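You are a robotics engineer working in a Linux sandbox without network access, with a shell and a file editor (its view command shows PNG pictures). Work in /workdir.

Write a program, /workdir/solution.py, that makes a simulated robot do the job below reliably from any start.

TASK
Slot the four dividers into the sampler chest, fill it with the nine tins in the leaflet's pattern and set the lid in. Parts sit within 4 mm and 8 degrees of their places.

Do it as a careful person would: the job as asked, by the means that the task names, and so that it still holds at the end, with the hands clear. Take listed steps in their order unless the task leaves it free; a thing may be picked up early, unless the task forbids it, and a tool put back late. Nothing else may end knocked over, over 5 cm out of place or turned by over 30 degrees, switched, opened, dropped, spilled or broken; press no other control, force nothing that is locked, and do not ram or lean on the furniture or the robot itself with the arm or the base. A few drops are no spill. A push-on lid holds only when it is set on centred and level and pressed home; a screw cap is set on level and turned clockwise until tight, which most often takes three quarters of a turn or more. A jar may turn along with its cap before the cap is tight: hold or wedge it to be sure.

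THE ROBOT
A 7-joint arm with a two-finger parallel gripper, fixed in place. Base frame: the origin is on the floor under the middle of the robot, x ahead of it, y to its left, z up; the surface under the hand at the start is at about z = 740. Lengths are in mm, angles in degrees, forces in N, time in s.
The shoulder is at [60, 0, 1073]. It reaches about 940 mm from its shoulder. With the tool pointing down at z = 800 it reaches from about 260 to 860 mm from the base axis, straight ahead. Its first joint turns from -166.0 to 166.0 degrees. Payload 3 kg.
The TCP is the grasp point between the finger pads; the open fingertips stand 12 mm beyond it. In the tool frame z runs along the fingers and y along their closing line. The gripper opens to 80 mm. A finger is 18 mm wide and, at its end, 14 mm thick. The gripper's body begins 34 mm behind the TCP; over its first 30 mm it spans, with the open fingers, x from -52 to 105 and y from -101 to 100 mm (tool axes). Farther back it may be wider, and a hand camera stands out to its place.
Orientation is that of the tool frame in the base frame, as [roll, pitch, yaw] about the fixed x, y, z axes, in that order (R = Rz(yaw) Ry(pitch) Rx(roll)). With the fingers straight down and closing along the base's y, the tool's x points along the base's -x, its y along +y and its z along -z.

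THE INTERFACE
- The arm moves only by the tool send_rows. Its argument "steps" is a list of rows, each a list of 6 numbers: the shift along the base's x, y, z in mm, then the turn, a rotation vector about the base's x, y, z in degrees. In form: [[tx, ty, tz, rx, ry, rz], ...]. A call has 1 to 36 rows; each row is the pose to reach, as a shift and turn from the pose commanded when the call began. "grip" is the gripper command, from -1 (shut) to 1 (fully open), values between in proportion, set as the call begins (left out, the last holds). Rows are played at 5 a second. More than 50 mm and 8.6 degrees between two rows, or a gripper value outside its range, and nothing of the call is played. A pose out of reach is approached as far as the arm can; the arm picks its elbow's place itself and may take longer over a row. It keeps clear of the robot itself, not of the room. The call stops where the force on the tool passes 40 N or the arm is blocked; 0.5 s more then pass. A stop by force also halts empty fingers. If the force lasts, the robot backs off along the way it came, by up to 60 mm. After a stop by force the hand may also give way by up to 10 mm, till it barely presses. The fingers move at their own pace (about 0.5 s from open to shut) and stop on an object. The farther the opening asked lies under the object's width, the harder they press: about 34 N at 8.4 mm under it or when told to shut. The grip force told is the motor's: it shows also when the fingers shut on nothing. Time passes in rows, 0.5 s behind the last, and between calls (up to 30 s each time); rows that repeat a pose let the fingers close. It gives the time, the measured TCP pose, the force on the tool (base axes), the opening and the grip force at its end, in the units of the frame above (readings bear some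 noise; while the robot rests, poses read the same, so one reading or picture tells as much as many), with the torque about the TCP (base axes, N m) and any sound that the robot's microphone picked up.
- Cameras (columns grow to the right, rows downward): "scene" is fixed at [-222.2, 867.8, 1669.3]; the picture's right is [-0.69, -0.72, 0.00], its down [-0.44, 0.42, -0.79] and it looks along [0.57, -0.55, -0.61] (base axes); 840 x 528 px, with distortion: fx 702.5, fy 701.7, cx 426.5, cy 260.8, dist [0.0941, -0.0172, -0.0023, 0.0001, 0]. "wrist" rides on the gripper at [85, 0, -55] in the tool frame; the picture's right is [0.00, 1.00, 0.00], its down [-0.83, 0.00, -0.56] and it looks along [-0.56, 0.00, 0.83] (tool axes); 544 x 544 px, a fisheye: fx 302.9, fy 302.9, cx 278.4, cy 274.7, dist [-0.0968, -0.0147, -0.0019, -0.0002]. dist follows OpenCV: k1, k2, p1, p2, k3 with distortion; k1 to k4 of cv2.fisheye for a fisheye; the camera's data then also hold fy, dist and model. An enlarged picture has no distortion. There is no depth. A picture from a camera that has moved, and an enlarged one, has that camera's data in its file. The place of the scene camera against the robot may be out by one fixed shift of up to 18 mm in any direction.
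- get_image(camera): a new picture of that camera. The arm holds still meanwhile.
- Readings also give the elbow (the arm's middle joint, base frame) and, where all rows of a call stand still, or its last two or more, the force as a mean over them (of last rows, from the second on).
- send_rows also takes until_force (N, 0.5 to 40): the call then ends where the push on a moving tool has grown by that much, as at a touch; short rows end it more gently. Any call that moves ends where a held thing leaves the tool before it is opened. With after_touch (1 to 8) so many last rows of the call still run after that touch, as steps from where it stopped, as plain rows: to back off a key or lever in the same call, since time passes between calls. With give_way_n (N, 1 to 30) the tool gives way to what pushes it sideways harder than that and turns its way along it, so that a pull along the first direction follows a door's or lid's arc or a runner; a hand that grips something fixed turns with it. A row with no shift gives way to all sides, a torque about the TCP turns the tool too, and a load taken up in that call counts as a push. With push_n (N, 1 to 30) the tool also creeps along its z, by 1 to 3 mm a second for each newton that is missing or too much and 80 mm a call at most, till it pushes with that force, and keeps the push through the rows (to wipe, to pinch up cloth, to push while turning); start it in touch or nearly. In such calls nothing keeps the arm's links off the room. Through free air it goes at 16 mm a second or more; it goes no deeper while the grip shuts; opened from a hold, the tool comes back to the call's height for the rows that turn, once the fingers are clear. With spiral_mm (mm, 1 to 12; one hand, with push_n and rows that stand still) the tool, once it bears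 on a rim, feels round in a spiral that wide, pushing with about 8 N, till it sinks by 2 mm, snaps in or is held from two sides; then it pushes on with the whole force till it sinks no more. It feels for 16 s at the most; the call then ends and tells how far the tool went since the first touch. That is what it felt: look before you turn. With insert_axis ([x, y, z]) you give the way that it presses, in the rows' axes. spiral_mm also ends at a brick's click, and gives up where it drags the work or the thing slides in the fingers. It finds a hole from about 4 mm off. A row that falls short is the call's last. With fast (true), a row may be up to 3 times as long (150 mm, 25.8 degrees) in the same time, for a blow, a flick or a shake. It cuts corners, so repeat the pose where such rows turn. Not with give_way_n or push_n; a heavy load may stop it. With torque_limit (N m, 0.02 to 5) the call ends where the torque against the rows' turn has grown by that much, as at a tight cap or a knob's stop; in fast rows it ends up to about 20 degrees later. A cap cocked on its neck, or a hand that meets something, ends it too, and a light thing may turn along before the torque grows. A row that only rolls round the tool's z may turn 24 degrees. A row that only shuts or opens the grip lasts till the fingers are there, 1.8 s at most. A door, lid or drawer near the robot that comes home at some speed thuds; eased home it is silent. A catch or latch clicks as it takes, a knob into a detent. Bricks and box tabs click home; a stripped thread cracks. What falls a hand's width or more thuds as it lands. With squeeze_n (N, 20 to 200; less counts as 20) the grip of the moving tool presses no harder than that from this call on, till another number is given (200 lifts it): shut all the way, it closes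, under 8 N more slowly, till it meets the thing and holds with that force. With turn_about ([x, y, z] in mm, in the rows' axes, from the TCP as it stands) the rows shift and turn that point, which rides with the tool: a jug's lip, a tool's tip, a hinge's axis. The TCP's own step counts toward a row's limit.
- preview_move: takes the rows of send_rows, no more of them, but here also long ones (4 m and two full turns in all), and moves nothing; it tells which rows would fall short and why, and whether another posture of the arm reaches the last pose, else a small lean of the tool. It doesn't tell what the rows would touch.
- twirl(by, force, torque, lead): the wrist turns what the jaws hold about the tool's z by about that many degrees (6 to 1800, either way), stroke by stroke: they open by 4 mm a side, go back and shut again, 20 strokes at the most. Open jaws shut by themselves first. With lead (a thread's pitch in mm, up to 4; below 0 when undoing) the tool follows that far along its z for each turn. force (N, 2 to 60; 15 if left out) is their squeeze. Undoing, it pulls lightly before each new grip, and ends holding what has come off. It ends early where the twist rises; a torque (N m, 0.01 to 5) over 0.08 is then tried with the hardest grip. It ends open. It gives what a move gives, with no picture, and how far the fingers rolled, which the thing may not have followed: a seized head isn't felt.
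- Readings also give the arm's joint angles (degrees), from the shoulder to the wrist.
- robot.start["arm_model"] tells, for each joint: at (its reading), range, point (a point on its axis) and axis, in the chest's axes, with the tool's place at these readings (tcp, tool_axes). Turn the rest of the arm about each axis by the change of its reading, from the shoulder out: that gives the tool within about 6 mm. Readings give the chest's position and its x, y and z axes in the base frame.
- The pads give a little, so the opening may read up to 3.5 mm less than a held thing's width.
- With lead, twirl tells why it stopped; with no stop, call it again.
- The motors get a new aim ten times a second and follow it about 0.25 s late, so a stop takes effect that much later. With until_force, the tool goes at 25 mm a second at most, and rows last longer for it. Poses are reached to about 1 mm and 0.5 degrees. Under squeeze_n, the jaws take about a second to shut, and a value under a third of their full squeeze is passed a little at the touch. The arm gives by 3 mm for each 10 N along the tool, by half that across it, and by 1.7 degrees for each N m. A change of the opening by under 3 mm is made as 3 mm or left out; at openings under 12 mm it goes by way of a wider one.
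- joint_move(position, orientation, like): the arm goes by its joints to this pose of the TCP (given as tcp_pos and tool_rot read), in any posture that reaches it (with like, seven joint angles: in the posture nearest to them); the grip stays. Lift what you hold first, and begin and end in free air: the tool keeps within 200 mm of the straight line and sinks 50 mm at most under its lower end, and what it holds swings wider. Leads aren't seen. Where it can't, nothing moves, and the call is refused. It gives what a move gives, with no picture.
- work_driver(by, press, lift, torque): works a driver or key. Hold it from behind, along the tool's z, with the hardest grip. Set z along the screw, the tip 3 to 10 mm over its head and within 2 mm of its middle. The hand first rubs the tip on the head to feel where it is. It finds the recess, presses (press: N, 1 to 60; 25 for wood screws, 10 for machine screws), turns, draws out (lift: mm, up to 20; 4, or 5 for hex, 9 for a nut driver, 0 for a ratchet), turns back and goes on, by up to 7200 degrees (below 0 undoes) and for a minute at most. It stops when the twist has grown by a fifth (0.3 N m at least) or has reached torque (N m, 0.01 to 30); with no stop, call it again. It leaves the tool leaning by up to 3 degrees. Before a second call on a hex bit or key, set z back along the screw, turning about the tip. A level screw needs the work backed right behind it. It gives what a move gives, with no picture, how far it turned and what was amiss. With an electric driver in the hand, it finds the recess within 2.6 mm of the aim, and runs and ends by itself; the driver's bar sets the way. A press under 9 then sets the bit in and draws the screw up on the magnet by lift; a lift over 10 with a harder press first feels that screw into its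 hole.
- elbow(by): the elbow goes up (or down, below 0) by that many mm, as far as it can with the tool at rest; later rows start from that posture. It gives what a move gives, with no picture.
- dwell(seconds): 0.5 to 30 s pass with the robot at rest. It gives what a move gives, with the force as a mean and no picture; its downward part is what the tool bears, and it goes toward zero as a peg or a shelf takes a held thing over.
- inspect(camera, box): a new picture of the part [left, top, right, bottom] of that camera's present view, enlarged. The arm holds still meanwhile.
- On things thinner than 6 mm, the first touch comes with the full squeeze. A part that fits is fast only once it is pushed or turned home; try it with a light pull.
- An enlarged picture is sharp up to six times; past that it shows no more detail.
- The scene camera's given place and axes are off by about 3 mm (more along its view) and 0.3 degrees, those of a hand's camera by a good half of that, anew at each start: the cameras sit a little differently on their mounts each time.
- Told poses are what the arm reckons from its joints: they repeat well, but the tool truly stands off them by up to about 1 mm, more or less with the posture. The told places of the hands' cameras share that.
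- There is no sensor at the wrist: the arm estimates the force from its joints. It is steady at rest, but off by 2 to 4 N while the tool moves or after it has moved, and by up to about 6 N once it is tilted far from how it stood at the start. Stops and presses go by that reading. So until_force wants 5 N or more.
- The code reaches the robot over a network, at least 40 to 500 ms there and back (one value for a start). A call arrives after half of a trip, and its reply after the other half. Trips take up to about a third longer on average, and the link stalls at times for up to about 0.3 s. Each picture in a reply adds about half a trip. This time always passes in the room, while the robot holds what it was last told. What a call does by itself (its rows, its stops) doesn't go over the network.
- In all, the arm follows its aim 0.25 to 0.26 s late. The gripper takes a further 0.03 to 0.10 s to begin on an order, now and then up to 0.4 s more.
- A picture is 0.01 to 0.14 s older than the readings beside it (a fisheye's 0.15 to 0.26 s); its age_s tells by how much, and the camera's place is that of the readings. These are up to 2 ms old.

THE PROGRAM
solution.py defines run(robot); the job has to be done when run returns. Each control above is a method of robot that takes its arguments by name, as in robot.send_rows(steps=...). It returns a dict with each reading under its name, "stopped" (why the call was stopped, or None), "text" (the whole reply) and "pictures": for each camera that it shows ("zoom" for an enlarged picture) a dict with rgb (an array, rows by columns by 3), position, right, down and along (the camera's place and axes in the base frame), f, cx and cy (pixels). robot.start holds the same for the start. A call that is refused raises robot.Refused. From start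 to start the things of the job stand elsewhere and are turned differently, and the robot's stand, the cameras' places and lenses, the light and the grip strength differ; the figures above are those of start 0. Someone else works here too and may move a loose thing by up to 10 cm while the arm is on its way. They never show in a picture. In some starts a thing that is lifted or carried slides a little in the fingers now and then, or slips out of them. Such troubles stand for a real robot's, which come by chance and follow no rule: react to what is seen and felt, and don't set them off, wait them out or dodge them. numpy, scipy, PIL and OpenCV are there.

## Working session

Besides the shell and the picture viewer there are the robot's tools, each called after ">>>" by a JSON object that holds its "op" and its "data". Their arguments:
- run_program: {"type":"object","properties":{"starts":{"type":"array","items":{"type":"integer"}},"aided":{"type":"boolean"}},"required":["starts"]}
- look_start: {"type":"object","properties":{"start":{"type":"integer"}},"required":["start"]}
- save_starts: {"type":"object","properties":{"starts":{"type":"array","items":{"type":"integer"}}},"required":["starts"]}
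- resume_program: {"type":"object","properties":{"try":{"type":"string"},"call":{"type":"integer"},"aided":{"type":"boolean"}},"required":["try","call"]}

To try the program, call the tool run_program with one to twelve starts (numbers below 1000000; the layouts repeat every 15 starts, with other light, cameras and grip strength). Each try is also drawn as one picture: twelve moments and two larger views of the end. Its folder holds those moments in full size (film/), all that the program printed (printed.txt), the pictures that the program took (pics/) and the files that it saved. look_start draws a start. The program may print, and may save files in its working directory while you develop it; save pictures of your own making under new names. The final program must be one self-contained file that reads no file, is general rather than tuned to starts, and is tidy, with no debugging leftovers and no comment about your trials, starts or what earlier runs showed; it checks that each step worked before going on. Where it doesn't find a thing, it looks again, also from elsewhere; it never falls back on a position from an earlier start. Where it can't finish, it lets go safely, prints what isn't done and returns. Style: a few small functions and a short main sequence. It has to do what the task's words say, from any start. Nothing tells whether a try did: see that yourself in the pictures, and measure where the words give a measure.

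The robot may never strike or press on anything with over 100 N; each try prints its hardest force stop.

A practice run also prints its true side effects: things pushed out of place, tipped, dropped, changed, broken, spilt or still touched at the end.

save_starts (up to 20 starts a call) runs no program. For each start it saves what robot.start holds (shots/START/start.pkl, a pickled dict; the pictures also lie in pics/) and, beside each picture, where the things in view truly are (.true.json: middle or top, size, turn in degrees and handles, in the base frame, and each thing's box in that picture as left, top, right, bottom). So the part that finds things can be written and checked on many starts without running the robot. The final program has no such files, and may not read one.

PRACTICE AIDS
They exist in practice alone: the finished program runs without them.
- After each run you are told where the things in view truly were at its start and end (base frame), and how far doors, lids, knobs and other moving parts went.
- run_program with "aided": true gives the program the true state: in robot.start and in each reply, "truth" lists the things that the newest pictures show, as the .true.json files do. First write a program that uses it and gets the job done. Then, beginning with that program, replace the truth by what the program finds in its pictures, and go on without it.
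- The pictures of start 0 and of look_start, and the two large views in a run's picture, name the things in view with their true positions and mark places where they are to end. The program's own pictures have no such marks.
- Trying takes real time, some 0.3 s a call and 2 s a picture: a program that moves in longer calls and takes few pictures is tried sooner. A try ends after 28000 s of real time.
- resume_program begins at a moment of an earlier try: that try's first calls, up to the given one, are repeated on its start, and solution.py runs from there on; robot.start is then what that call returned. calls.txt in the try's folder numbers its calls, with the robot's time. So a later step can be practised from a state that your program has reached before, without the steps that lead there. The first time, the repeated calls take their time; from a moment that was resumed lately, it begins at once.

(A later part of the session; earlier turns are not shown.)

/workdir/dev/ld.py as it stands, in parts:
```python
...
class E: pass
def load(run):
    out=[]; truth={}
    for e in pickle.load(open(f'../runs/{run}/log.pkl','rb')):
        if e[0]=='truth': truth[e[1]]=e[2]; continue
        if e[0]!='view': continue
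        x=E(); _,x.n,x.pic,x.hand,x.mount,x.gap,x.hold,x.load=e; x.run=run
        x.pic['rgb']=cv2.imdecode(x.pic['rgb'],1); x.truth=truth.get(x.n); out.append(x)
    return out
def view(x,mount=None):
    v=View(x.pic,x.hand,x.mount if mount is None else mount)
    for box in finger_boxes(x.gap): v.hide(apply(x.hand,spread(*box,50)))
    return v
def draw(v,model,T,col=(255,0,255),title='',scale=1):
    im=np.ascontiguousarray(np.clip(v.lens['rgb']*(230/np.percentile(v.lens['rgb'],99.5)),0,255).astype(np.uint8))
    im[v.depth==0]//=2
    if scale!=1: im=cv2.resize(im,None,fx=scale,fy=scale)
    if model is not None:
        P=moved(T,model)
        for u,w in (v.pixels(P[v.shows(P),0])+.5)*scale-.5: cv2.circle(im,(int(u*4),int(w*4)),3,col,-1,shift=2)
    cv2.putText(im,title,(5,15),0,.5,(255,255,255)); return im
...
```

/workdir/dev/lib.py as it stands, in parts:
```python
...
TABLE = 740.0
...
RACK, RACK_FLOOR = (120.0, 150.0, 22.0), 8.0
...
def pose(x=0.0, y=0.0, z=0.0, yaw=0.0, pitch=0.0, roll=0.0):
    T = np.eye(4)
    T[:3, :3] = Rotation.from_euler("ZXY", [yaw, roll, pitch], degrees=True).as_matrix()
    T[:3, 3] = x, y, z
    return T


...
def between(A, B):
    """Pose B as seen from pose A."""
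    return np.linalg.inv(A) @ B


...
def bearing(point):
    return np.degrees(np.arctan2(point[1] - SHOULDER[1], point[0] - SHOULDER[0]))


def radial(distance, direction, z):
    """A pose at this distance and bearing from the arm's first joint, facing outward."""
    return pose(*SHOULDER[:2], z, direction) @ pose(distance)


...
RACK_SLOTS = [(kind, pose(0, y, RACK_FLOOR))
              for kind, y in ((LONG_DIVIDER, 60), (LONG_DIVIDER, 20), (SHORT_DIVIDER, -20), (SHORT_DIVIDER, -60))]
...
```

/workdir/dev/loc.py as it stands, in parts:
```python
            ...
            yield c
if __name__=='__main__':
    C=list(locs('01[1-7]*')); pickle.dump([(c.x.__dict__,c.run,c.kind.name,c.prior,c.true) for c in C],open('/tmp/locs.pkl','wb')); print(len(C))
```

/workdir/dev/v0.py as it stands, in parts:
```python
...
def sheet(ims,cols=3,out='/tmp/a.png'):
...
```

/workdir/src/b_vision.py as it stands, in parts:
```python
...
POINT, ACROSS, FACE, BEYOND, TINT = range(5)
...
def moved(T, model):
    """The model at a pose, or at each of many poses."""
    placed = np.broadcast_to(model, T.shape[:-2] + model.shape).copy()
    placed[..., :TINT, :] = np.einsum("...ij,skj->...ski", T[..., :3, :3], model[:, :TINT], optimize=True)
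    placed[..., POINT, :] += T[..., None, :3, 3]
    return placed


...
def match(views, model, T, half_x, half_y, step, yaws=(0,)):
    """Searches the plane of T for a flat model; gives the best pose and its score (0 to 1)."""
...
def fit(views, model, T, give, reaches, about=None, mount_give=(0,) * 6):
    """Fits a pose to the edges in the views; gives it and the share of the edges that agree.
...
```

>>> {"op": "run_program", "data": {"starts": [114,115,116,117,118,119,120,121,122,123,124,125], "aided": true}}

```text
start 114: the program ran to its end; ended at 790 s after 369 calls; force stops 0; side effects: none; picture: runs/018_start114/film.png
truly, at the start (base frame, mm): sampler chest middle [322.0, 634.0, 776.0], turned 143.0 degrees; long divider middle [86.0, 568.0, 774.0], turned -47.0 degrees; short divider middle [28.0, 513.0, 774.0], turned -47.0 degrees; long divider middle [115.0, 596.0, 774.0], turned -47.0 degrees; short divider middle [57.0, 541.0, 774.0], turned -47.0 degrees; sampler tin middle [220.0, 512.0, 769.0], turned 30.0 degrees; sampler tin middle [444.0, 370.0, 769.0], turned -133.0 degrees; sampler tin middle [410.0, 482.0, 769.0], turned -103.0 degrees; sampler tin middle [598.0, 367.0, 769.0], turned 26.0 degrees; sampler tin middle [712.0, 283.0, 769.0], turned -129.0 degrees; sampler tin middle [527.0, 553.0, 769.0], turned -17.0 degrees; sampler tin middle [350.0, 377.0, 769.0], turned -57.0 degrees; sampler tin middle [599.0, 218.0, 769.0], turned 96.0 degrees; sampler tin middle [458.0, 198.0, 769.0], turned -112.0 degrees; chest lid middle [148.0, 839.0, 755.0], turned 37.0 degrees; leaflet middle [584.0, 698.0, 873.0], turned -46.0 degrees
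truly, at the end (base frame, mm): sampler chest middle [323.0, 635.0, 776.0], turned 143.0 degrees; long divider middle [309.0, 617.0, 771.0], turned -37.0 degrees; short divider middle [346.0, 619.0, 771.0], turned -127.0 degrees; long divider middle [337.0, 654.0, 771.0], turned -37.0 degrees; short divider middle [301.0, 652.0, 771.0], turned -127.0 degrees; sampler tin middle [340.0, 564.0, 774.0], turned -38.0 degrees; sampler tin middle [369.0, 602.0, 774.0], turned -38.0 degrees; sampler tin middle [250.0, 632.0, 774.0], turned -37.0 degrees; sampler tin middle [278.0, 670.0, 774.0], turned -38.0 degrees; sampler tin middle [323.0, 635.0, 774.0], turned -37.0 degrees; sampler tin middle [295.0, 599.0, 774.0], turned -37.0 degrees; sampler tin middle [396.0, 640.0, 774.0], turned -37.0 degrees; sampler tin middle [351.0, 672.0, 774.0], turned 142.0 degrees; sampler tin middle [306.0, 705.0, 774.0], turned -37.0 degrees; chest lid middle [323.0, 636.0, 820.0], turned 143.0 degrees; leaflet middle [584.0, 698.0, 873.0], turned -46.0 degrees
yellow tin: the fingers shut to 0.0 mm
red tin: it left the fingers
red tin: it left the fingers
yellow tin: it left the fingers
The chest is assembled.

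start 115: the program ran to its end; ended at 562 s after 288 calls; force stops 0; side effects: none; picture: runs/018_start115/film.png
truly, at the start (base frame, mm): sampler chest middle [459.0, 534.0, 776.0], turned -132.0 degrees; long divider middle [168.0, 657.0, 774.0], turned -15.0 degrees; short divider middle [148.0, 580.0, 774.0], turned -15.0 degrees; long divider middle [178.0, 696.0, 774.0], turned -15.0 degrees; short divider middle [158.0, 618.0, 774.0], turned -15.0 degrees; sampler tin middle [599.0, 620.0, 769.0], turned -154.0 degrees; sampler tin middle [716.0, 367.0, 769.0], turned -87.0 degrees; sampler tin middle [781.0, 264.0, 769.0], turned 2.0 degrees; sampler tin middle [498.0, 277.0, 769.0], turned 87.0 degrees; sampler tin middle [357.0, 373.0, 769.0], turned 117.0 degrees; sampler tin middle [577.0, 214.0, 769.0], turned 134.0 degrees; sampler tin middle [611.0, 486.0, 769.0], turned 113.0 degrees; sampler tin middle [676.0, 138.0, 769.0], turned 152.0 degrees; sampler tin middle [428.0, 343.0, 769.0], turned -136.0 degrees; chest lid middle [360.0, 759.0, 755.0], turned -165.0 degrees
truly, at the end (base frame, mm): sampler chest middle [460.0, 535.0, 776.0], turned -132.0 degrees; long divider middle [442.0, 551.0, 771.0], turned -132.0 degrees; short divider middle [441.0, 514.0, 771.0], turned -42.0 degrees; long divider middle [477.0, 520.0, 771.0], turned -132.0 degrees; short divider middle [479.0, 557.0, 771.0], turned -42.0 degrees; sampler tin middle [388.0, 524.0, 774.0], turned 49.0 degrees; sampler tin middle [495.0, 504.0, 774.0], turned -130.0 degrees; sampler tin middle [458.0, 463.0, 774.0], turned 48.0 degrees; sampler tin middle [427.0, 567.0, 774.0], turned 48.0 degrees; sampler tin middle [532.0, 547.0,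 774.0], turned -131.0 degrees; sampler tin middle [422.0, 493.0, 774.0], turned -132.0 degrees; sampler tin middle [464.0, 609.0, 774.0], turned 48.0 degrees; sampler tin middle [499.0, 579.0, 774.0], turned -132.0 degrees; sampler tin middle [460.0, 537.0, 774.0], turned -130.0 degrees; chest lid middle [461.0, 536.0, 820.0], turned 48.0 degrees; leaflet middle [692.0, 763.0, 873.0], turned -45.0 degrees
red tin: the fingers shut to 0.0 mm
The chest is assembled.

start 116: the program ran to its end; ended at 571 s after 313 calls; force stops 0; side effects: none; picture: runs/018_start116/film.png
truly, at the start (base frame, mm): sampler chest middle [372.0, 593.0, 776.0], turned -145.0 degrees; long divider middle [131.0, 713.0, 774.0], turned -44.0 degrees; short divider middle [76.0, 655.0, 774.0], turned -44.0 degrees; long divider middle [159.0, 742.0, 774.0], turned -44.0 degrees; short divider middle [103.0, 684.0, 774.0], turned -44.0 degrees; sampler tin middle [560.0, 611.0, 769.0], turned -45.0 degrees; sampler tin middle [335.0, 395.0, 769.0], turned -105.0 degrees; sampler tin middle [408.0, 312.0, 769.0], turned -5.0 degrees; sampler tin middle [692.0, 279.0, 769.0], turned 49.0 degrees; sampler tin middle [805.0, 274.0, 769.0], turned -143.0 degrees; sampler tin middle [461.0, 382.0, 769.0], turned 17.0 degrees; sampler tin middle [682.0, 421.0, 769.0], turned -29.0 degrees; sampler tin middle [511.0, 268.0, 769.0], turned 152.0 degrees; sampler tin middle [513.0, 510.0, 769.0], turned 180.0 degrees; chest lid middle [278.0, 794.0, 755.0], turned -51.0 degrees
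truly, at the end (base frame, mm): sampler chest middle [370.0, 593.0, 776.0], turned -146.0 degrees; long divider middle [383.0, 575.0, 771.0], turned -146.0 degrees; short divider middle [394.0, 609.0, 771.0], turned -56.0 degrees; long divider middle [357.0, 613.0, 771.0], turned -146.0 degrees; short divider middle [347.0, 578.0, 771.0], turned -56.0 degrees; sampler tin middle [371.0, 594.0, 774.0], turned 34.0 degrees; sampler tin middle [324.0, 562.0, 774.0], turned -146.0 degrees; sampler tin middle [350.0, 524.0, 774.0], turned 34.0 degrees; sampler tin middle [344.0, 630.0, 774.0], turned -146.0 degrees; sampler tin middle [444.0, 587.0, 774.0], turned 34.0 degrees; sampler tin middle [418.0, 625.0, 774.0], turned 34.0 degrees; sampler tin middle [391.0, 663.0, 774.0], turned 34.0 degrees; sampler tin middle [396.0, 556.0, 774.0], turned -146.0 degrees; sampler tin middle [298.0, 601.0, 774.0], turned -146.0 degrees; chest lid middle [371.0, 594.0, 820.0], turned -146.0 degrees; leaflet middle [530.0, 839.0, 873.0], turned -44.0 degrees
red tin: the fingers shut to 0.0 mm
red tin: it left the fingers
The chest is assembled.

start 117: the program ran to its end; ended at 670 s after 360 calls; force stops 0; side effects: none; picture: runs/018_start117/film.png
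truly, at the start (base frame, mm): sampler chest middle [496.0, 516.0, 776.0], turned 122.0 degrees; long divider middle [208.0, 547.0, 774.0], turned -29.0 degrees; short divider middle [169.0, 477.0, 774.0], turned -29.0 degrees; long divider middle [227.0, 582.0, 774.0], turned -29.0 degrees; short divider middle [188.0, 512.0, 774.0], turned -29.0 degrees; sampler tin middle [675.0, 172.0, 769.0], turned 24.0 degrees; sampler tin middle [569.0, 252.0, 769.0], turned 30.0 degrees; sampler tin middle [754.0, 246.0, 769.0], turned 59.0 degrees; sampler tin middle [453.0, 291.0, 769.0], turned 3.0 degrees; sampler tin middle [578.0, 135.0, 769.0], turned -176.0 degrees; sampler tin middle [556.0, 354.0, 769.0], turned 62.0 degrees; sampler tin middle [772.0, 91.0, 769.0], turned -154.0 degrees; sampler tin middle [736.0, 358.0, 769.0], turned -81.0 degrees; sampler tin middle [315.0, 432.0, 769.0], turned -70.0 degrees; chest lid middle [331.0, 736.0, 755.0], turned -109.0 degrees
truly, at the end (base frame, mm): sampler chest middle [497.0, 518.0, 776.0], turned 122.0 degrees; long divider middle [477.0, 506.0, 771.0], turned -58.0 degrees; short divider middle [512.0, 494.0, 771.0], turned -148.0 degrees; long divider middle [517.0, 530.0, 771.0], turned -58.0 degrees; short divider middle [483.0, 542.0, 771.0], turned -148.0 degrees; sampler tin middle [488.0, 446.0, 774.0], turned 122.0 degrees; sampler tin middle [467.0, 566.0, 774.0], turned 122.0 degrees; sampler tin middle [428.0, 541.0, 774.0], turned 122.0 degrees; sampler tin middle [528.0, 471.0, 774.0], turned -58.0 degrees; sampler tin middle [498.0, 519.0, 774.0], turned -58.0 degrees; sampler tin middle [458.0, 494.0, 774.0], turned 122.0 degrees; sampler tin middle [567.0, 495.0, 774.0], turned 122.0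 degrees; sampler tin middle [537.0, 544.0, 774.0], turned -57.0 degrees; sampler tin middle [507.0, 589.0, 774.0], turned -58.0 degrees; chest lid middle [497.0, 518.0, 820.0], turned 122.0 degrees; leaflet middle [716.0, 677.0, 873.0], turned -45.0 degrees
yellow tin: the fingers shut to 0.0 mm
yellow tin: it left the fingers
lid: it left the fingers
The chest is assembled.

start 118: the program ran to its end; ended at 504 s after 266 calls; force stops 0; side effects: none; picture: runs/018_start118/film.png
truly, at the start (base frame, mm): sampler chest middle [220.0, 410.0, 776.0], turned -118.0 degrees; long divider middle [2.0, 655.0, 774.0], turned -45.0 degrees; short divider middle [-54.0, 599.0, 774.0], turned -45.0 degrees; long divider middle [30.0, 684.0, 774.0], turned -45.0 degrees; short divider middle [-26.0, 627.0, 774.0], turned -45.0 degrees; sampler tin middle [663.0, 294.0, 769.0], turned -33.0 degrees; sampler tin middle [24.0, 497.0, 769.0], turned 47.0 degrees; sampler tin middle [292.0, 573.0, 769.0], turned -108.0 degrees; sampler tin middle [460.0, 136.0, 769.0], turned 89.0 degrees; sampler tin middle [550.0, 431.0, 769.0], turned 140.0 degrees; sampler tin middle [369.0, 266.0, 769.0], turned -129.0 degrees; sampler tin middle [591.0, 215.0, 769.0], turned 178.0 degrees; sampler tin middle [432.0, 338.0, 769.0], turned 176.0 degrees; sampler tin middle [438.0, 476.0, 769.0], turned -64.0 degrees; chest lid middle [78.0, 807.0, 755.0], turned 133.0 degrees; divider stand middle [-12.0, 641.0, 751.0], turned -45.0 degrees
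truly, at the end (base frame, mm): sampler chest middle [220.0, 411.0, 776.0], turned -118.0 degrees; long divider middle [240.0, 400.0, 771.0], turned -118.0 degrees; short divider middle [233.0, 437.0, 771.0], turned -28.0 degrees; long divider middle [199.0, 423.0, 771.0], turned -118.0 degrees; short divider middle [206.0, 386.0, 771.0], turned -29.0 degrees; sampler tin middle [220.0, 412.0, 774.0], turned 61.0 degrees; sampler tin middle [179.0, 434.0, 774.0], turned 61.0 degrees; sampler tin middle [233.0, 340.0, 774.0], turned -119.0 degrees; sampler tin middle [192.0, 361.0, 774.0], turned 61.0 degrees; sampler tin middle [154.0, 385.0, 774.0], turned 62.0 degrees; sampler tin middle [261.0, 389.0, 774.0], turned -119.0 degrees; sampler tin middle [207.0, 483.0, 774.0], turned -118.0 degrees; sampler tin middle [247.0, 461.0, 774.0], turned -118.0 degrees; sampler tin middle [288.0, 439.0, 774.0], turned -119.0 degrees; chest lid middle [219.0, 412.0, 820.0], turned -118.0 degrees; divider stand middle [-11.0, 642.0, 751.0], turned -45.0 degrees
The chest is assembled.

start 119: the program ran to its end; ended at 521 s after 289 calls; force stops 0; side effects: none; picture: runs/018_start119/film.png
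truly, at the start (base frame, mm): sampler chest middle [447.0, 602.0, 776.0], turned 129.0 degrees; long divider middle [106.0, 685.0, 774.0], turned -31.0 degrees; short divider middle [65.0, 616.0, 774.0], turned -31.0 degrees; long divider middle [127.0, 719.0, 774.0], turned -31.0 degrees; short divider middle [86.0, 650.0, 774.0], turned -31.0 degrees; sampler tin middle [413.0, 433.0, 769.0], turned 162.0 degrees; sampler tin middle [454.0, 247.0, 769.0], turned 31.0 degrees; sampler tin middle [673.0, 332.0, 769.0], turned 28.0 degrees; sampler tin middle [602.0, 100.0, 769.0], turned -21.0 degrees; sampler tin middle [615.0, 512.0, 769.0], turned 166.0 degrees; sampler tin middle [767.0, 257.0, 769.0], turned 20.0 degrees; sampler tin middle [289.0, 548.0, 769.0], turned -67.0 degrees; sampler tin middle [558.0, 261.0, 769.0], turned -113.0 degrees; sampler tin middle [513.0, 145.0, 769.0], turned -82.0 degrees; chest lid middle [274.0, 782.0, 755.0], turned 129.0 degrees
truly, at the end (base frame, mm): sampler chest middle [446.0, 602.0, 776.0], turned 129.0 degrees; long divider middle [428.0, 588.0, 771.0], turned -51.0 degrees; short divider middle [464.0, 581.0, 771.0], turned -141.0 degrees; long divider middle [464.0, 617.0, 771.0], turned -51.0 degrees; short divider middle [428.0, 625.0, 771.0], turned -141.0 degrees; sampler tin middle [445.0, 602.0, 774.0], turned 129.0 degrees; sampler tin middle [412.0, 648.0, 774.0], turned 128.0 degrees; sampler tin middle [375.0, 617.0, 774.0], turned -52.0 degrees; sampler tin middle [483.0, 630.0, 774.0], turned -52.0 degrees; sampler tin middle [444.0, 529.0, 774.0], turned 128.0 degrees; sampler tin middle [409.0, 574.0, 774.0], turned -51.0 degrees; sampler tin middle [518.0, 587.0, 774.0], turned -51.0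 degrees; sampler tin middle [481.0, 558.0, 774.0], turned -51.0 degrees; sampler tin middle [447.0, 676.0, 774.0], turned -51.0 degrees; chest lid middle [446.0, 602.0, 820.0], turned -51.0 degrees; leaflet middle [592.0, 800.0, 873.0], turned -46.0 degrees
green tin: the fingers shut to 0.0 mm
The chest is assembled.

start 120: the program ran to its end; ended at 651 s after 335 calls; force stops 0; side effects: none; picture: runs/018_start120/film.png
truly, at the start (base frame, mm): sampler chest middle [590.0, 199.0, 776.0], turned -82.0 degrees; long divider middle [538.0, 430.0, 774.0], turned -92.0 degrees; short divider middle [458.0, 433.0, 774.0], turned -92.0 degrees; long divider middle [578.0, 429.0, 774.0], turned -92.0 degrees; short divider middle [498.0, 432.0, 774.0], turned -92.0 degrees; sampler tin middle [768.0, 95.0, 769.0], turned -6.0 degrees; sampler tin middle [451.0, -35.0, 769.0], turned 129.0 degrees; sampler tin middle [575.0, -282.0, 769.0], turned -25.0 degrees; sampler tin middle [581.0, -113.0, 769.0], turned -23.0 degrees; sampler tin middle [657.0, -43.0, 769.0], turned -166.0 degrees; sampler tin middle [552.0, -199.0, 769.0], turned -74.0 degrees; sampler tin middle [688.0, -269.0, 769.0], turned -114.0 degrees; sampler tin middle [565.0, 37.0, 769.0], turned -142.0 degrees; sampler tin middle [749.0, -122.0, 769.0], turned -150.0 degrees; chest lid middle [725.0, 471.0, 755.0], turned -47.0 degrees
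truly, at the end (base frame, mm): sampler chest middle [591.0, 199.0, 776.0], turned -82.0 degrees; long divider middle [569.0, 196.0, 771.0], turned -82.0 degrees; short divider middle [595.0, 171.0, 771.0], turned -172.0 degrees; long divider middle [614.0, 202.0, 771.0], turned -82.0 degrees; short divider middle [587.0, 227.0, 771.0], turned -172.0 degrees; sampler tin middle [554.0, 136.0, 774.0], turned -83.0 degrees; sampler tin middle [599.0, 143.0, 774.0], turned 98.0 degrees; sampler tin middle [537.0, 248.0, 774.0], turned 98.0 degrees; sampler tin middle [638.0, 205.0, 774.0], turned -82.0 degrees; sampler tin middle [593.0, 197.0, 774.0], turned -82.0 degrees; sampler tin middle [584.0, 253.0, 774.0], turned 98.0 degrees; sampler tin middle [645.0, 149.0, 774.0], turned -82.0 degrees; sampler tin middle [545.0, 193.0, 774.0], turned -83.0 degrees; sampler tin middle [629.0, 260.0, 774.0], turned -82.0 degrees; chest lid middle [591.0, 200.0, 820.0], turned 98.0 degrees; divider stand middle [519.0, 431.0, 751.0], turned -92.0 degrees
yellow tin: it left the fingers
yellow tin: the fingers shut to 41.6 mm
green tin: it left the fingers
The chest is assembled.

start 121: the program ran to its end; ended at 686 s after 278 calls; force stops 0; side effects: none; picture: runs/018_start121/film.png
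truly, at the start (base frame, mm): sampler chest middle [535.0, 615.0, 776.0], turned -149.0 degrees; long divider middle [204.0, 700.0, 774.0], turned -35.0 degrees; short divider middle [159.0, 634.0, 774.0], turned -35.0 degrees; long divider middle [227.0, 732.0, 774.0], turned -35.0 degrees; short divider middle [181.0, 667.0, 774.0], turned -35.0 degrees; sampler tin middle [709.0, 370.0, 769.0], turned -23.0 degrees; sampler tin middle [628.0, 315.0, 769.0], turned -134.0 degrees; sampler tin middle [605.0, 435.0, 769.0], turned 95.0 degrees; sampler tin middle [662.0, 479.0, 769.0], turned 131.0 degrees; sampler tin middle [484.0, 299.0, 769.0], turned 20.0 degrees; sampler tin middle [757.0, 496.0, 769.0], turned -52.0 degrees; sampler tin middle [411.0, 403.0, 769.0], turned -140.0 degrees; sampler tin middle [566.0, 230.0, 769.0], turned 174.0 degrees; sampler tin middle [364.0, 530.0, 769.0], turned 20.0 degrees; chest lid middle [380.0, 803.0, 755.0], turned 179.0 degrees
truly, at the end (base frame, mm): sampler chest middle [513.0, 622.0, 776.0], turned -153.0 degrees; long divider middle [154.0, 637.0, 788.0], turned -36.0 degrees; short divider middle [499.0, 638.0, 749.0], turned -138.0 degrees; long divider middle [226.0, 727.0, 774.0], turned -35.0 degrees; short divider middle [523.0, 628.0, 746.0], turned -152.0 degrees; sampler tin middle [709.0, 370.0, 769.0], turned -23.0 degrees; sampler tin middle [628.0, 315.0, 769.0], turned -134.0 degrees; sampler tin middle [605.0, 435.0, 769.0], turned 95.0 degrees; sampler tin middle [662.0, 479.0, 769.0], turned 131.0 degrees; sampler tin middle [484.0, 299.0, 769.0], turned 20.0 degrees; sampler tin middle [757.0, 496.0, 769.0], turned -52.0 degrees; sampler tin middle [566.0, 230.0, 769.0], turned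 174.0 degrees; sampler tin middle [364.0, 530.0, 769.0], turned 20.0 degrees; chest lid middle [380.0, 803.0, 755.0], turned 179.0 degrees; divider stand middle [190.0, 679.0, 751.0], turned -35.0 degrees
short divider: it catches on its way in
short divider: it catches on its way in
short divider: it catches on its way in
short divider: it catches on its way in
short divider: it catches on its way in
short divider: it catches on its way in
short divider: it catches on its way in
short divider: something is in the way of putting it down
short divider: something is in the way of putting it down
short divider: it catches on its way in
short divider: something is in the way of putting it down
short divider: something is in the way of putting it down
short divider: it catches on its way in
short divider: something is in the way of putting it down
Stopped: the short divider could not be put in. Not put in: short divider, short divider, yellow tin, red tin, green tin, red tin, yellow tin, red tin, green tin, red tin, yellow tin, lid

start 122: the program ran to its end; ended at 511 s after 265 calls; force stops 0; side effects: none; picture: runs/018_start122/film.png
truly, at the start (base frame, mm): sampler chest middle [408.0, 613.0, 776.0], turned -171.0 degrees; long divider middle [81.0, 659.0, 774.0], turned -43.0 degrees; short divider middle [26.0, 600.0, 774.0], turned -43.0 degrees; long divider middle [108.0, 688.0, 774.0], turned -43.0 degrees; short divider middle [54.0, 630.0, 774.0], turned -43.0 degrees; sampler tin middle [453.0, 274.0, 769.0], turned 6.0 degrees; sampler tin middle [266.0, 474.0, 769.0], turned -119.0 degrees; sampler tin middle [455.0, 413.0, 769.0], turned 172.0 degrees; sampler tin middle [672.0, 218.0, 769.0], turned 176.0 degrees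; sampler tin middle [360.0, 256.0, 769.0], turned -116.0 degrees; sampler tin middle [550.0, 164.0, 769.0], turned -176.0 degrees; sampler tin middle [582.0, 317.0, 769.0], turned -61.0 degrees; sampler tin middle [566.0, 467.0, 769.0], turned -40.0 degrees; sampler tin middle [316.0, 356.0, 769.0], turned -139.0 degrees; chest lid middle [261.0, 826.0, 755.0], turned 132.0 degrees; divider stand middle [67.0, 644.0, 751.0], turned -43.0 degrees
truly, at the end (base frame, mm): sampler chest middle [409.0, 613.0, 776.0], turned -172.0 degrees; long divider middle [412.0, 590.0, 771.0], turned -172.0 degrees; short divider middle [437.0, 618.0, 771.0], turned -82.0 degrees; long divider middle [405.0, 637.0, 771.0], turned -172.0 degrees; short divider middle [380.0, 609.0, 771.0], turned -81.0 degrees; sampler tin middle [346.0, 652.0, 774.0], turned 8.0 degrees; sampler tin middle [465.0, 622.0, 774.0], turned -172.0 degrees; sampler tin middle [360.0, 558.0, 774.0], turned -172.0 degrees; sampler tin middle [353.0, 605.0, 774.0], turned -172.0 degrees; sampler tin middle [473.0, 575.0, 774.0], turned -171.0 degrees; sampler tin middle [400.0, 660.0, 774.0], turned -172.0 degrees; sampler tin middle [458.0, 669.0, 774.0], turned 10.0 degrees; sampler tin middle [416.0, 567.0, 774.0], turned -171.0 degrees; sampler tin middle [410.0, 613.0, 774.0], turned -172.0 degrees; chest lid middle [409.0, 613.0, 820.0], turned 9.0 degrees; leaflet middle [583.0, 801.0, 873.0], turned -46.0 degrees
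The chest is assembled.

start 123: the program ran to its end; ended at 541 s after 289 calls; force stops 0; side effects: none; picture: runs/018_start123/film.png
truly, at the start (base frame, mm): sampler chest middle [417.0, 472.0, 776.0], turned -45.0 degrees; long divider middle [146.0, 612.0, 774.0], turned -16.0 degrees; short divider middle [124.0, 535.0, 774.0], turned -16.0 degrees; long divider middle [157.0, 651.0, 774.0], turned -16.0 degrees; short divider middle [135.0, 573.0, 774.0], turned -16.0 degrees; sampler tin middle [792.0, 351.0, 769.0], turned 69.0 degrees; sampler tin middle [644.0, 466.0, 769.0], turned 137.0 degrees; sampler tin middle [536.0, 281.0, 769.0], turned -41.0 degrees; sampler tin middle [687.0, 275.0, 769.0], turned 81.0 degrees; sampler tin middle [485.0, 330.0, 769.0], turned 34.0 degrees; sampler tin middle [488.0, 144.0, 769.0], turned 95.0 degrees; sampler tin middle [550.0, 385.0, 769.0], turned -94.0 degrees; sampler tin middle [267.0, 454.0, 769.0], turned 130.0 degrees; sampler tin middle [523.0, 563.0, 769.0], turned -107.0 degrees; chest lid middle [293.0, 742.0, 755.0], turned 141.0 degrees
truly, at the end (base frame, mm): sampler chest middle [417.0, 473.0, 776.0], turned -45.0 degrees; long divider middle [401.0, 456.0, 771.0], turned -45.0 degrees; short divider middle [437.0, 453.0, 771.0], turned -135.0 degrees; long divider middle [434.0, 489.0, 771.0], turned -45.0 degrees; short divider middle [397.0, 493.0, 771.0], turned -135.0 degrees; sampler tin middle [425.0, 400.0, 774.0], turned 135.0 degrees; sampler tin middle [450.0, 507.0, 774.0], turned 135.0 degrees; sampler tin middle [491.0, 465.0, 774.0], turned 135.0 degrees; sampler tin middle [457.0, 432.0, 774.0], turned 135.0 degrees; sampler tin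 middle [418.0, 473.0, 774.0], turned 136.0 degrees; sampler tin middle [377.0, 512.0, 774.0], turned 135.0 degrees; sampler tin middle [345.0, 480.0, 774.0], turned -44.0 degrees; sampler tin middle [385.0, 440.0, 774.0], turned 135.0 degrees; sampler tin middle [409.0, 546.0, 774.0], turned -45.0 degrees; chest lid middle [418.0, 473.0, 820.0], turned 135.0 degrees; divider stand middle [140.0, 593.0, 751.0], turned -16.0 degrees
green tin: it left the fingers
The chest is assembled.

start 124: the program ran to its end; ended at 575 s after 265 calls; force stops 0; side effects: none; picture: runs/018_start124/film.png
truly, at the start (base frame, mm): sampler chest middle [391.0, 502.0, 776.0], turned -40.0 degrees; long divider middle [96.0, 661.0, 774.0], turned -36.0 degrees; short divider middle [48.0, 596.0, 774.0], turned -36.0 degrees; long divider middle [119.0, 693.0, 774.0], turned -36.0 degrees; short divider middle [72.0, 628.0, 774.0], turned -36.0 degrees; sampler tin middle [587.0, 470.0, 769.0], turned 171.0 degrees; sampler tin middle [332.0, 363.0, 769.0], turned 117.0 degrees; sampler tin middle [744.0, 328.0, 769.0], turned 120.0 degrees; sampler tin middle [535.0, 404.0, 769.0], turned 166.0 degrees; sampler tin middle [657.0, 419.0, 769.0], turned -180.0 degrees; sampler tin middle [515.0, 210.0, 769.0], turned -16.0 degrees; sampler tin middle [230.0, 453.0, 769.0], turned 29.0 degrees; sampler tin middle [687.0, 163.0, 769.0], turned 19.0 degrees; sampler tin middle [482.0, 665.0, 769.0], turned -107.0 degrees; chest lid middle [272.0, 755.0, 755.0], turned 82.0 degrees; divider stand middle [84.0, 644.0, 751.0], turned -36.0 degrees
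truly, at the end (base frame, mm): sampler chest middle [390.0, 503.0, 776.0], turned -40.0 degrees; long divider middle [375.0, 485.0, 771.0], turned -40.0 degrees; short divider middle [411.0, 486.0, 771.0], turned -130.0 degrees; long divider middle [405.0, 521.0, 771.0], turned -40.0 degrees; short divider middle [368.0, 522.0, 771.0], turned -130.0 degrees; sampler tin middle [390.0, 504.0, 774.0], turned 140.0 degrees; sampler tin middle [360.0, 468.0, 774.0], turned 140.0 degrees; sampler tin middle [464.0, 503.0, 774.0], turned 140.0 degrees; sampler tin middle [433.0, 467.0, 774.0], turned 140.0 degrees; sampler tin middle [377.0, 576.0, 774.0], turned 140.0 degrees; sampler tin middle [419.0, 541.0, 774.0], turned -42.0 degrees; sampler tin middle [317.0, 504.0, 774.0], turned 140.0 degrees; sampler tin middle [347.0, 539.0, 774.0], turned 140.0 degrees; sampler tin middle [404.0, 432.0, 774.0], turned -40.0 degrees; chest lid middle [389.0, 503.0, 820.0], turned -40.0 degrees; leaflet middle [599.0, 781.0, 873.0], turned -44.0 degrees
The chest is assembled.

start 125: the program ran to its end; ended at 466 s after 265 calls; force stops 0; side effects: none; picture: runs/018_start125/film.png
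truly, at the start (base frame, mm): sampler chest middle [508.0, 407.0, 776.0], turned -154.0 degrees; long divider middle [176.0, 533.0, 774.0], turned -33.0 degrees; short divider middle [132.0, 466.0, 774.0], turned -33.0 degrees; long divider middle [197.0, 566.0, 774.0], turned -33.0 degrees; short divider middle [154.0, 499.0, 774.0], turned -33.0 degrees; sampler tin middle [629.0, 169.0, 769.0], turned 69.0 degrees; sampler tin middle [547.0, 207.0, 769.0], turned -55.0 degrees; sampler tin middle [779.0, 63.0, 769.0], turned 158.0 degrees; sampler tin middle [572.0, 30.0, 769.0], turned -145.0 degrees; sampler tin middle [793.0, 261.0, 769.0], turned -146.0 degrees; sampler tin middle [487.0, 80.0, 769.0], turned -47.0 degrees; sampler tin middle [326.0, 267.0, 769.0], turned -100.0 degrees; sampler tin middle [445.0, 234.0, 769.0], turned 3.0 degrees; sampler tin middle [655.0, 273.0, 769.0], turned 118.0 degrees; chest lid middle [401.0, 701.0, 755.0], turned 9.0 degrees; divider stand middle [165.0, 516.0, 751.0], turned -33.0 degrees
truly, at the end (base frame, mm): sampler chest middle [508.0, 406.0, 776.0], turned -154.0 degrees; long divider middle [519.0, 385.0, 771.0], turned -153.0 degrees; short divider middle [534.0, 419.0, 771.0], turned -64.0 degrees; long divider middle [498.0, 427.0, 771.0], turned -153.0 degrees; short divider middle [483.0, 394.0, 771.0], turned -63.0 degrees; sampler tin middle [507.0, 406.0, 774.0], turned 26.0 degrees; sampler tin middle [457.0, 382.0, 774.0], turned -153.0 degrees; sampler tin middle [538.0, 473.0, 774.0], turned -154.0 degrees; sampler tin middle [488.0, 447.0, 774.0], turned 26.0 degrees; sampler tin middle [580.0, 390.0, 774.0], turned -153.0 degrees; sampler tin middle [560.0, 433.0, 774.0], turned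 27.0 degrees; sampler tin middle [478.0, 340.0, 774.0], turned -153.0 degrees; sampler tin middle [529.0, 366.0, 774.0], turned 26.0 degrees; sampler tin middle [439.0, 422.0, 774.0], turned 27.0 degrees; chest lid middle [509.0, 407.0, 820.0], turned -154.0 degrees; leaflet middle [748.0, 573.0, 873.0], turned -46.0 degrees
The chest is assembled.
```

```bash
cd /workdir; sed -n '10,16p;26,32p' runs/018_start121/trace.txt; grep -A6 '^locate' runs/018_start121/trace.txt | grep -v '#' | head -40; cd dev; python3 - <<'EOF'
from ld import *
L=load('018_start121'); ims=[draw(view(x),None,None,title=str(x.n)) for x in L[:4]+L[8:12]]; sheet(ims,4)
EOF
```

```text
    match = [ 535.43  614.66  740.   -149.68    0.      0.  ] 0.53
    fit = [ 534.95  615.08  740.   -148.65    0.      0.  ] 0.49
    fit = [637.75 751.24 740.   -44.69   0.     0.  ] 0.65
    match = [205.69 675.56 740.   144.32   0.     0.  ] 0.59
    fit = [205.59 675.4  740.   145.03   0.     0.  ] 0.62
    match = [ 380.59  804.99  740.   -179.68    0.      0.  ] 0.66
    fit = [380.2  806.12 740.   179.04   0.     0.  ] 0.57
    survey = .
    pattern ['yellow', 'red', 'green', 'red', 'yellow', 'red', 'green', 'red', 'yellow'] 
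      long divider[171.2  626.23 748.   145.03   0.     0.  ] 
      long divider[194.12 659.01 748.   145.03   0.     0.  ] 
      short divider[217.05 691.79 748.   145.03   0.     0.  ] 
      short divider[239.97 724.57 748.   145.03   0.     0.  ] 
      lid[380.2  806.12 740.   179.04   0.     0.  ] 
locate long divider[171.2  626.23 748.   145.03   0.     0.  ] 145.03
    match = [160.43 634.38 748.   145.03   0.     0.  ] 0.64
    match = [148.72 642.93 748.   145.03   0.     0.  ] 0.40
    fit = [148.91 642.53 748.03 145.21   0.     0.  ] 0.75
    -> long divider[148.91 642.53 748.   145.21   0.     0.  ]
--
locate long divider[194.12 659.01 748.   145.03   0.     0.  ] 145.03
    match = [193.88 660.4  748.   145.03   0.     0.  ] 0.68
    match = [194.59 659.67 748.   145.03   0.     0.  ] 0.47
    fit = [194.51 659.78 748.1  145.05   0.     0.  ] 0.78
    -> long divider[194.51 659.78 748.   145.05   0.     0.  ]
--
locate short divider[217.05 691.79 748.   145.03   0.     0.  ] 145.03
    match = [234.83 680.57 748.   145.03   0.     0.  ] 0.67
    match = [218.74 691.59 748.   145.03   0.     0.  ] 0.40
    fit = [218.52 691.84 747.95 145.11   0.     0.  ] 0.74
    -> short divider[218.52 691.84 748.   145.11   0.     0.  ]
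--
locate short divider[171.2  626.23 748.   145.03   0.     0.  ] 145.03
    match = [169.6  629.18 748.   144.03   0.     0.  ] 0.72
    match = [170.19 629.13 748.   144.03   0.     0.  ] 0.43
    fit = [170.14 628.88 747.95 144.13   0.     0.  ] 0.78
    -> short divider[170.14 628.88 748.   144.13   0.     0.  ]
--
locate short divider[171.2  626.23 748.   145.03   0.     0.  ] 145.03
    match = [169.6  629.18 748.   144.03   0.     0.  ] 0.72
    match = [169.78 629.42 748.   144.03   0.     0.  ] 0.45
    fit = [169.8  629.28 747.95 144.01   0.     0.  ] 0.75
    -> short divider[169.8  629.28 748.   144.01   0.     0.  ]
--
locate short divider[171.2  626.23 748.   145.03   0.     0.  ] 145.03
    match = [169.64 630.98 748.   144.03   0.     0.  ] 0.70
    match = [170.23 630.93 748.   144.03   0.     0.  ] 0.42
    fit = [169.6  630.66 748.02 144.34   0.     0.  ] 0.73
    -> short divider[169.6  630.66 748.   144.34   0.     0.  ]
--
locate short divider[171.2  626.23 748.   145.03   0.     0.  ] 145.03
    match = [167.1  629.1  748.   144.03   0.     0.  ] 0.74
    match = [167.28 629.34 748.   144.03   0.     0.  ] 0.40
    fit = [167.09 629.23 747.95 143.7    0.     0.  ] 0.79
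```

View /tmp/a.png

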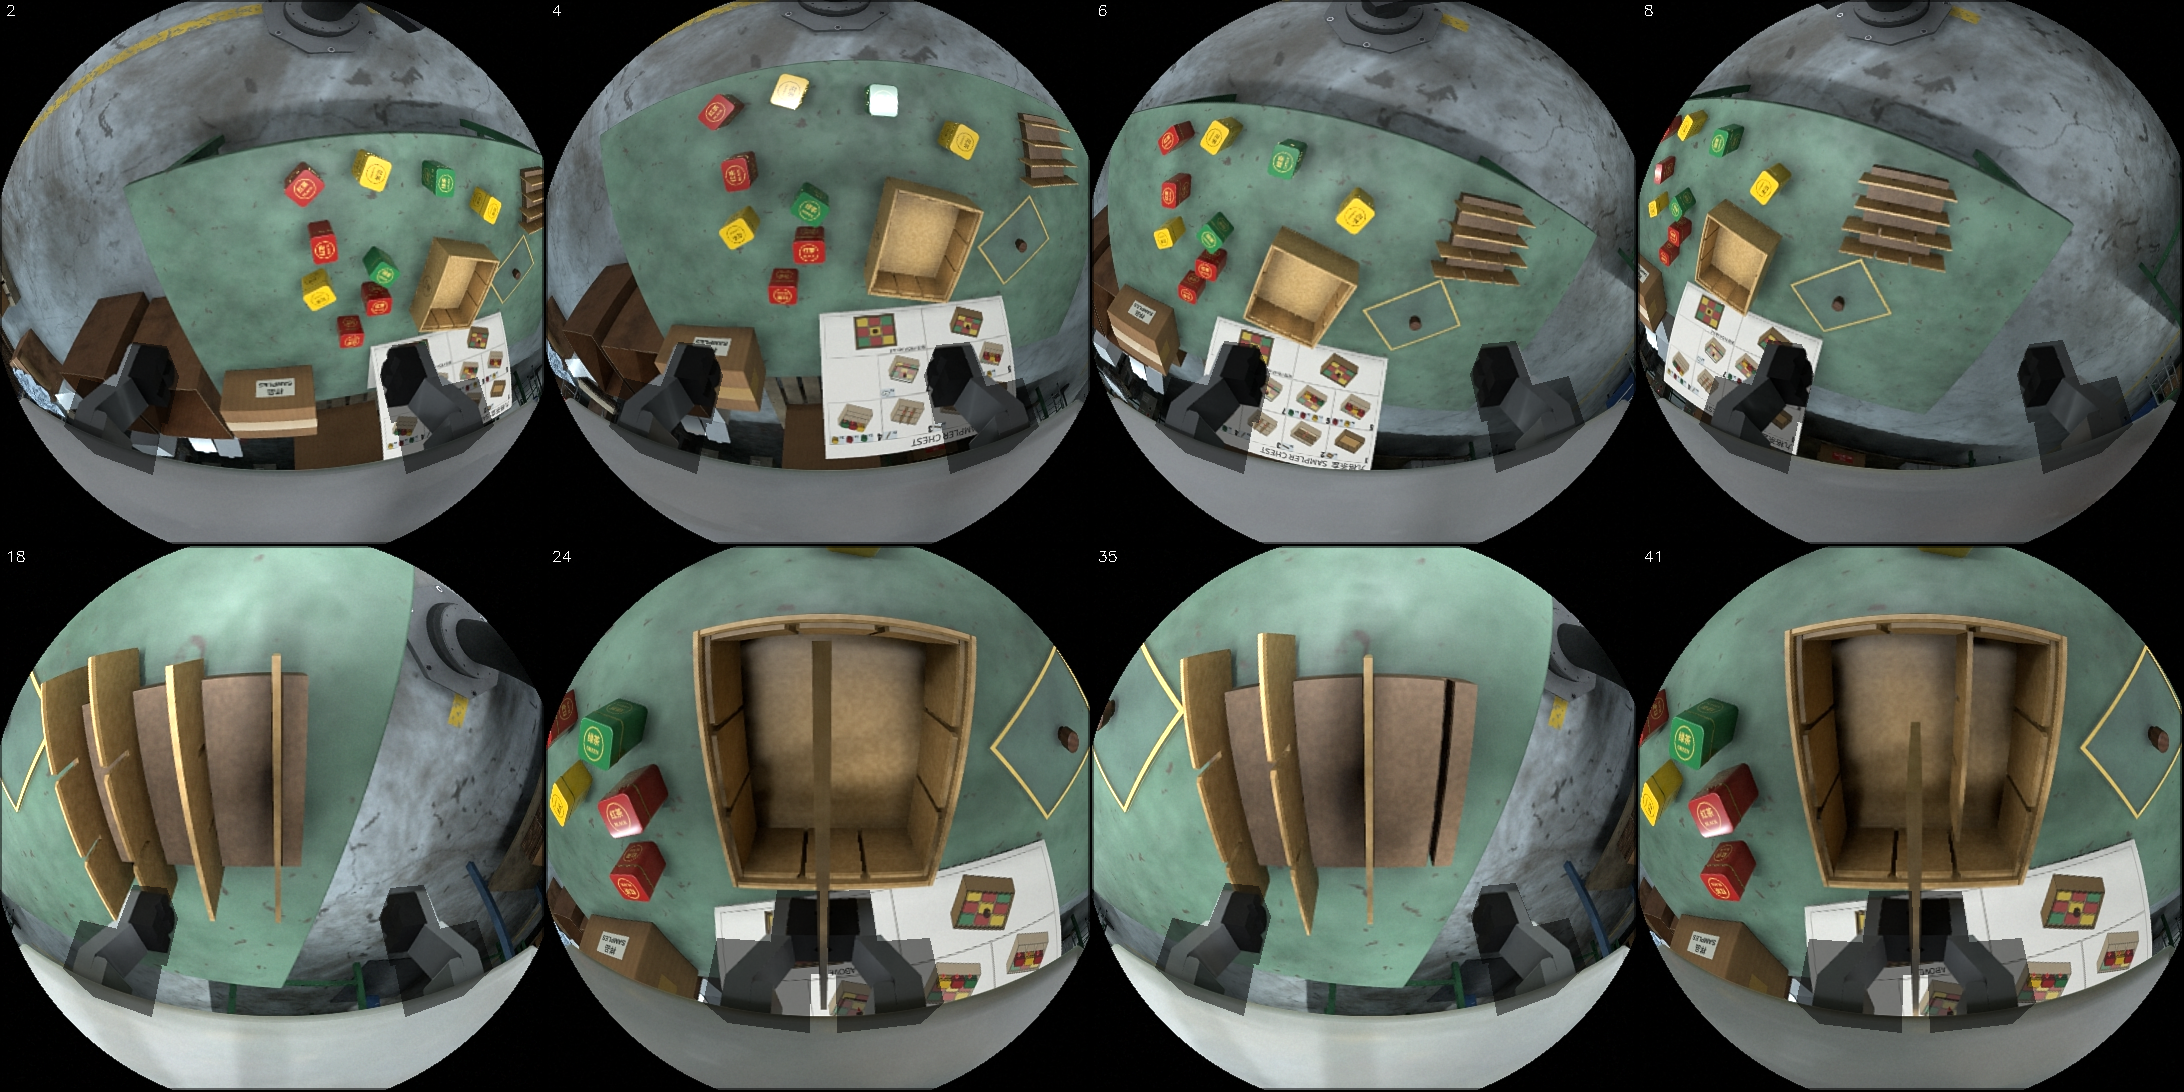

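```bash
cd /workdir/dev; cat > sv.py <<'EOF'
from ld import *
import os
out=[]; seen=set()
for d in sorted(glob.glob('../runs/*'),reverse=True):
    run=os.path.basename(d); s=run.split('start')[1]
    if s in seen or not os.path.exists(d+'/log.pkl') or run<'008': continue
    try: L=load(run)[:12]
    except Exception as e: print(run,e); continue
    truth=[t for x in L for t in x.truth or []]
    if len(L)<4 or not truth: continue
    seen.add(s); out.append((run,[x.__dict__ for x in L[:4]],[t for x in L[:4] for t in x.truth or []]))
pickle.dump(out,open('/tmp/surveys.pkl','wb')); print(len(out))
EOF
python3 sv.py; cat > sv2.py <<'EOF'
from ld import *
def get():
    for run,xs,truth in pickle.load(open('/tmp/surveys.pkl','rb')):
        L=[]
        for d in xs: x=E(); x.__dict__=d; L.append(x)
        yield run,[view(x,np.eye(4)) for x in L],radial(640,bearing(L[1].hand[:3,3])+11,TABLE),truth
def true_rack(truth):
    lo=np.mean(np.unique([t['centre'] for t in truth if t['name']=='long divider'],axis=0),0); sh=np.mean(np.unique([t['centre'] for t in truth if t['name']=='short divider'],axis=0),0)
    c=(lo+sh)/2; d=lo-sh; return pose(c[0],c[1],TABLE,np.degrees(np.arctan2(d[1],d[0]))-90)
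if __name__=='__main__':
  tops=np.concatenate([moved(T, kind.top) for kind, T in RACK_SLOTS]); ends=tops[np.abs(tops[:,ACROSS,0])>.5]
  full=np.concatenate([moved(T, kind.model) for kind, T in RACK_SLOTS]); full=full[full[:,POINT,2]>RACK[2]]
  vert=full[np.abs(full[:,ACROSS,0])>.5]
  res=[]
  for run,views,area,truth in get():
    R=true_rack(truth); row=[]; errs=[]
    for flip in (0,180):
        T,s=match(views,tops,R@pose(yaw=flip),30,6,2,range(-3,4,3)); T,sh=fit(views,tops,T,(5,5,0,3,0,0),(5,3))
        T2,s2=match(views,ends,T,25,1,1)
        T3,s3=fit(views,full,T2,(5,5,0,3,0,0),(5,3))
        T4,s4=fit(views,vert,T3,(5,0,0,0,0,0),(5,3))
        row.append([s,sh,s2,s3,s4]); errs.append([between(R,t)[0,3] for t in (T,T2,T3)])
    res.append(np.r_[np.subtract(*row),errs[0],row[0]])
  print(np.percentile(res,[0,5,25,50,75,95,100],axis=0))
EOF
python3 sv2.py
```

```text
66
[[-0.01 -0.03  0.19 -0.01 -0.05 -3.03 -2.74 -3.29  0.53  0.37  0.46  0.23  0.16]
 [ 0.01  0.02  0.21  0.   -0.01 -1.91 -1.77 -1.5   0.64  0.41  0.53  0.34  0.2 ]
 [ 0.05  0.05  0.24  0.04  0.07 -0.39 -0.35 -0.41  0.71  0.51  0.56  0.43  0.26]
 [ 0.08  0.06  0.27  0.06  0.12  0.63  0.4   0.52  0.73  0.6   0.6   0.51  0.31]
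 [ 0.11  0.08  0.29  0.09  0.17  2.04  1.82  1.73  0.78  0.73  0.63  0.59  0.37]
 [ 0.13  0.11  0.3   0.11  0.33  3.16  2.91  3.04  0.8   0.87  0.64  0.8   0.71]
 [ 0.14  0.2   0.33  0.16  0.49  6.15  5.59  5.92  0.81  0.92  0.65  0.87  0.87]]
```

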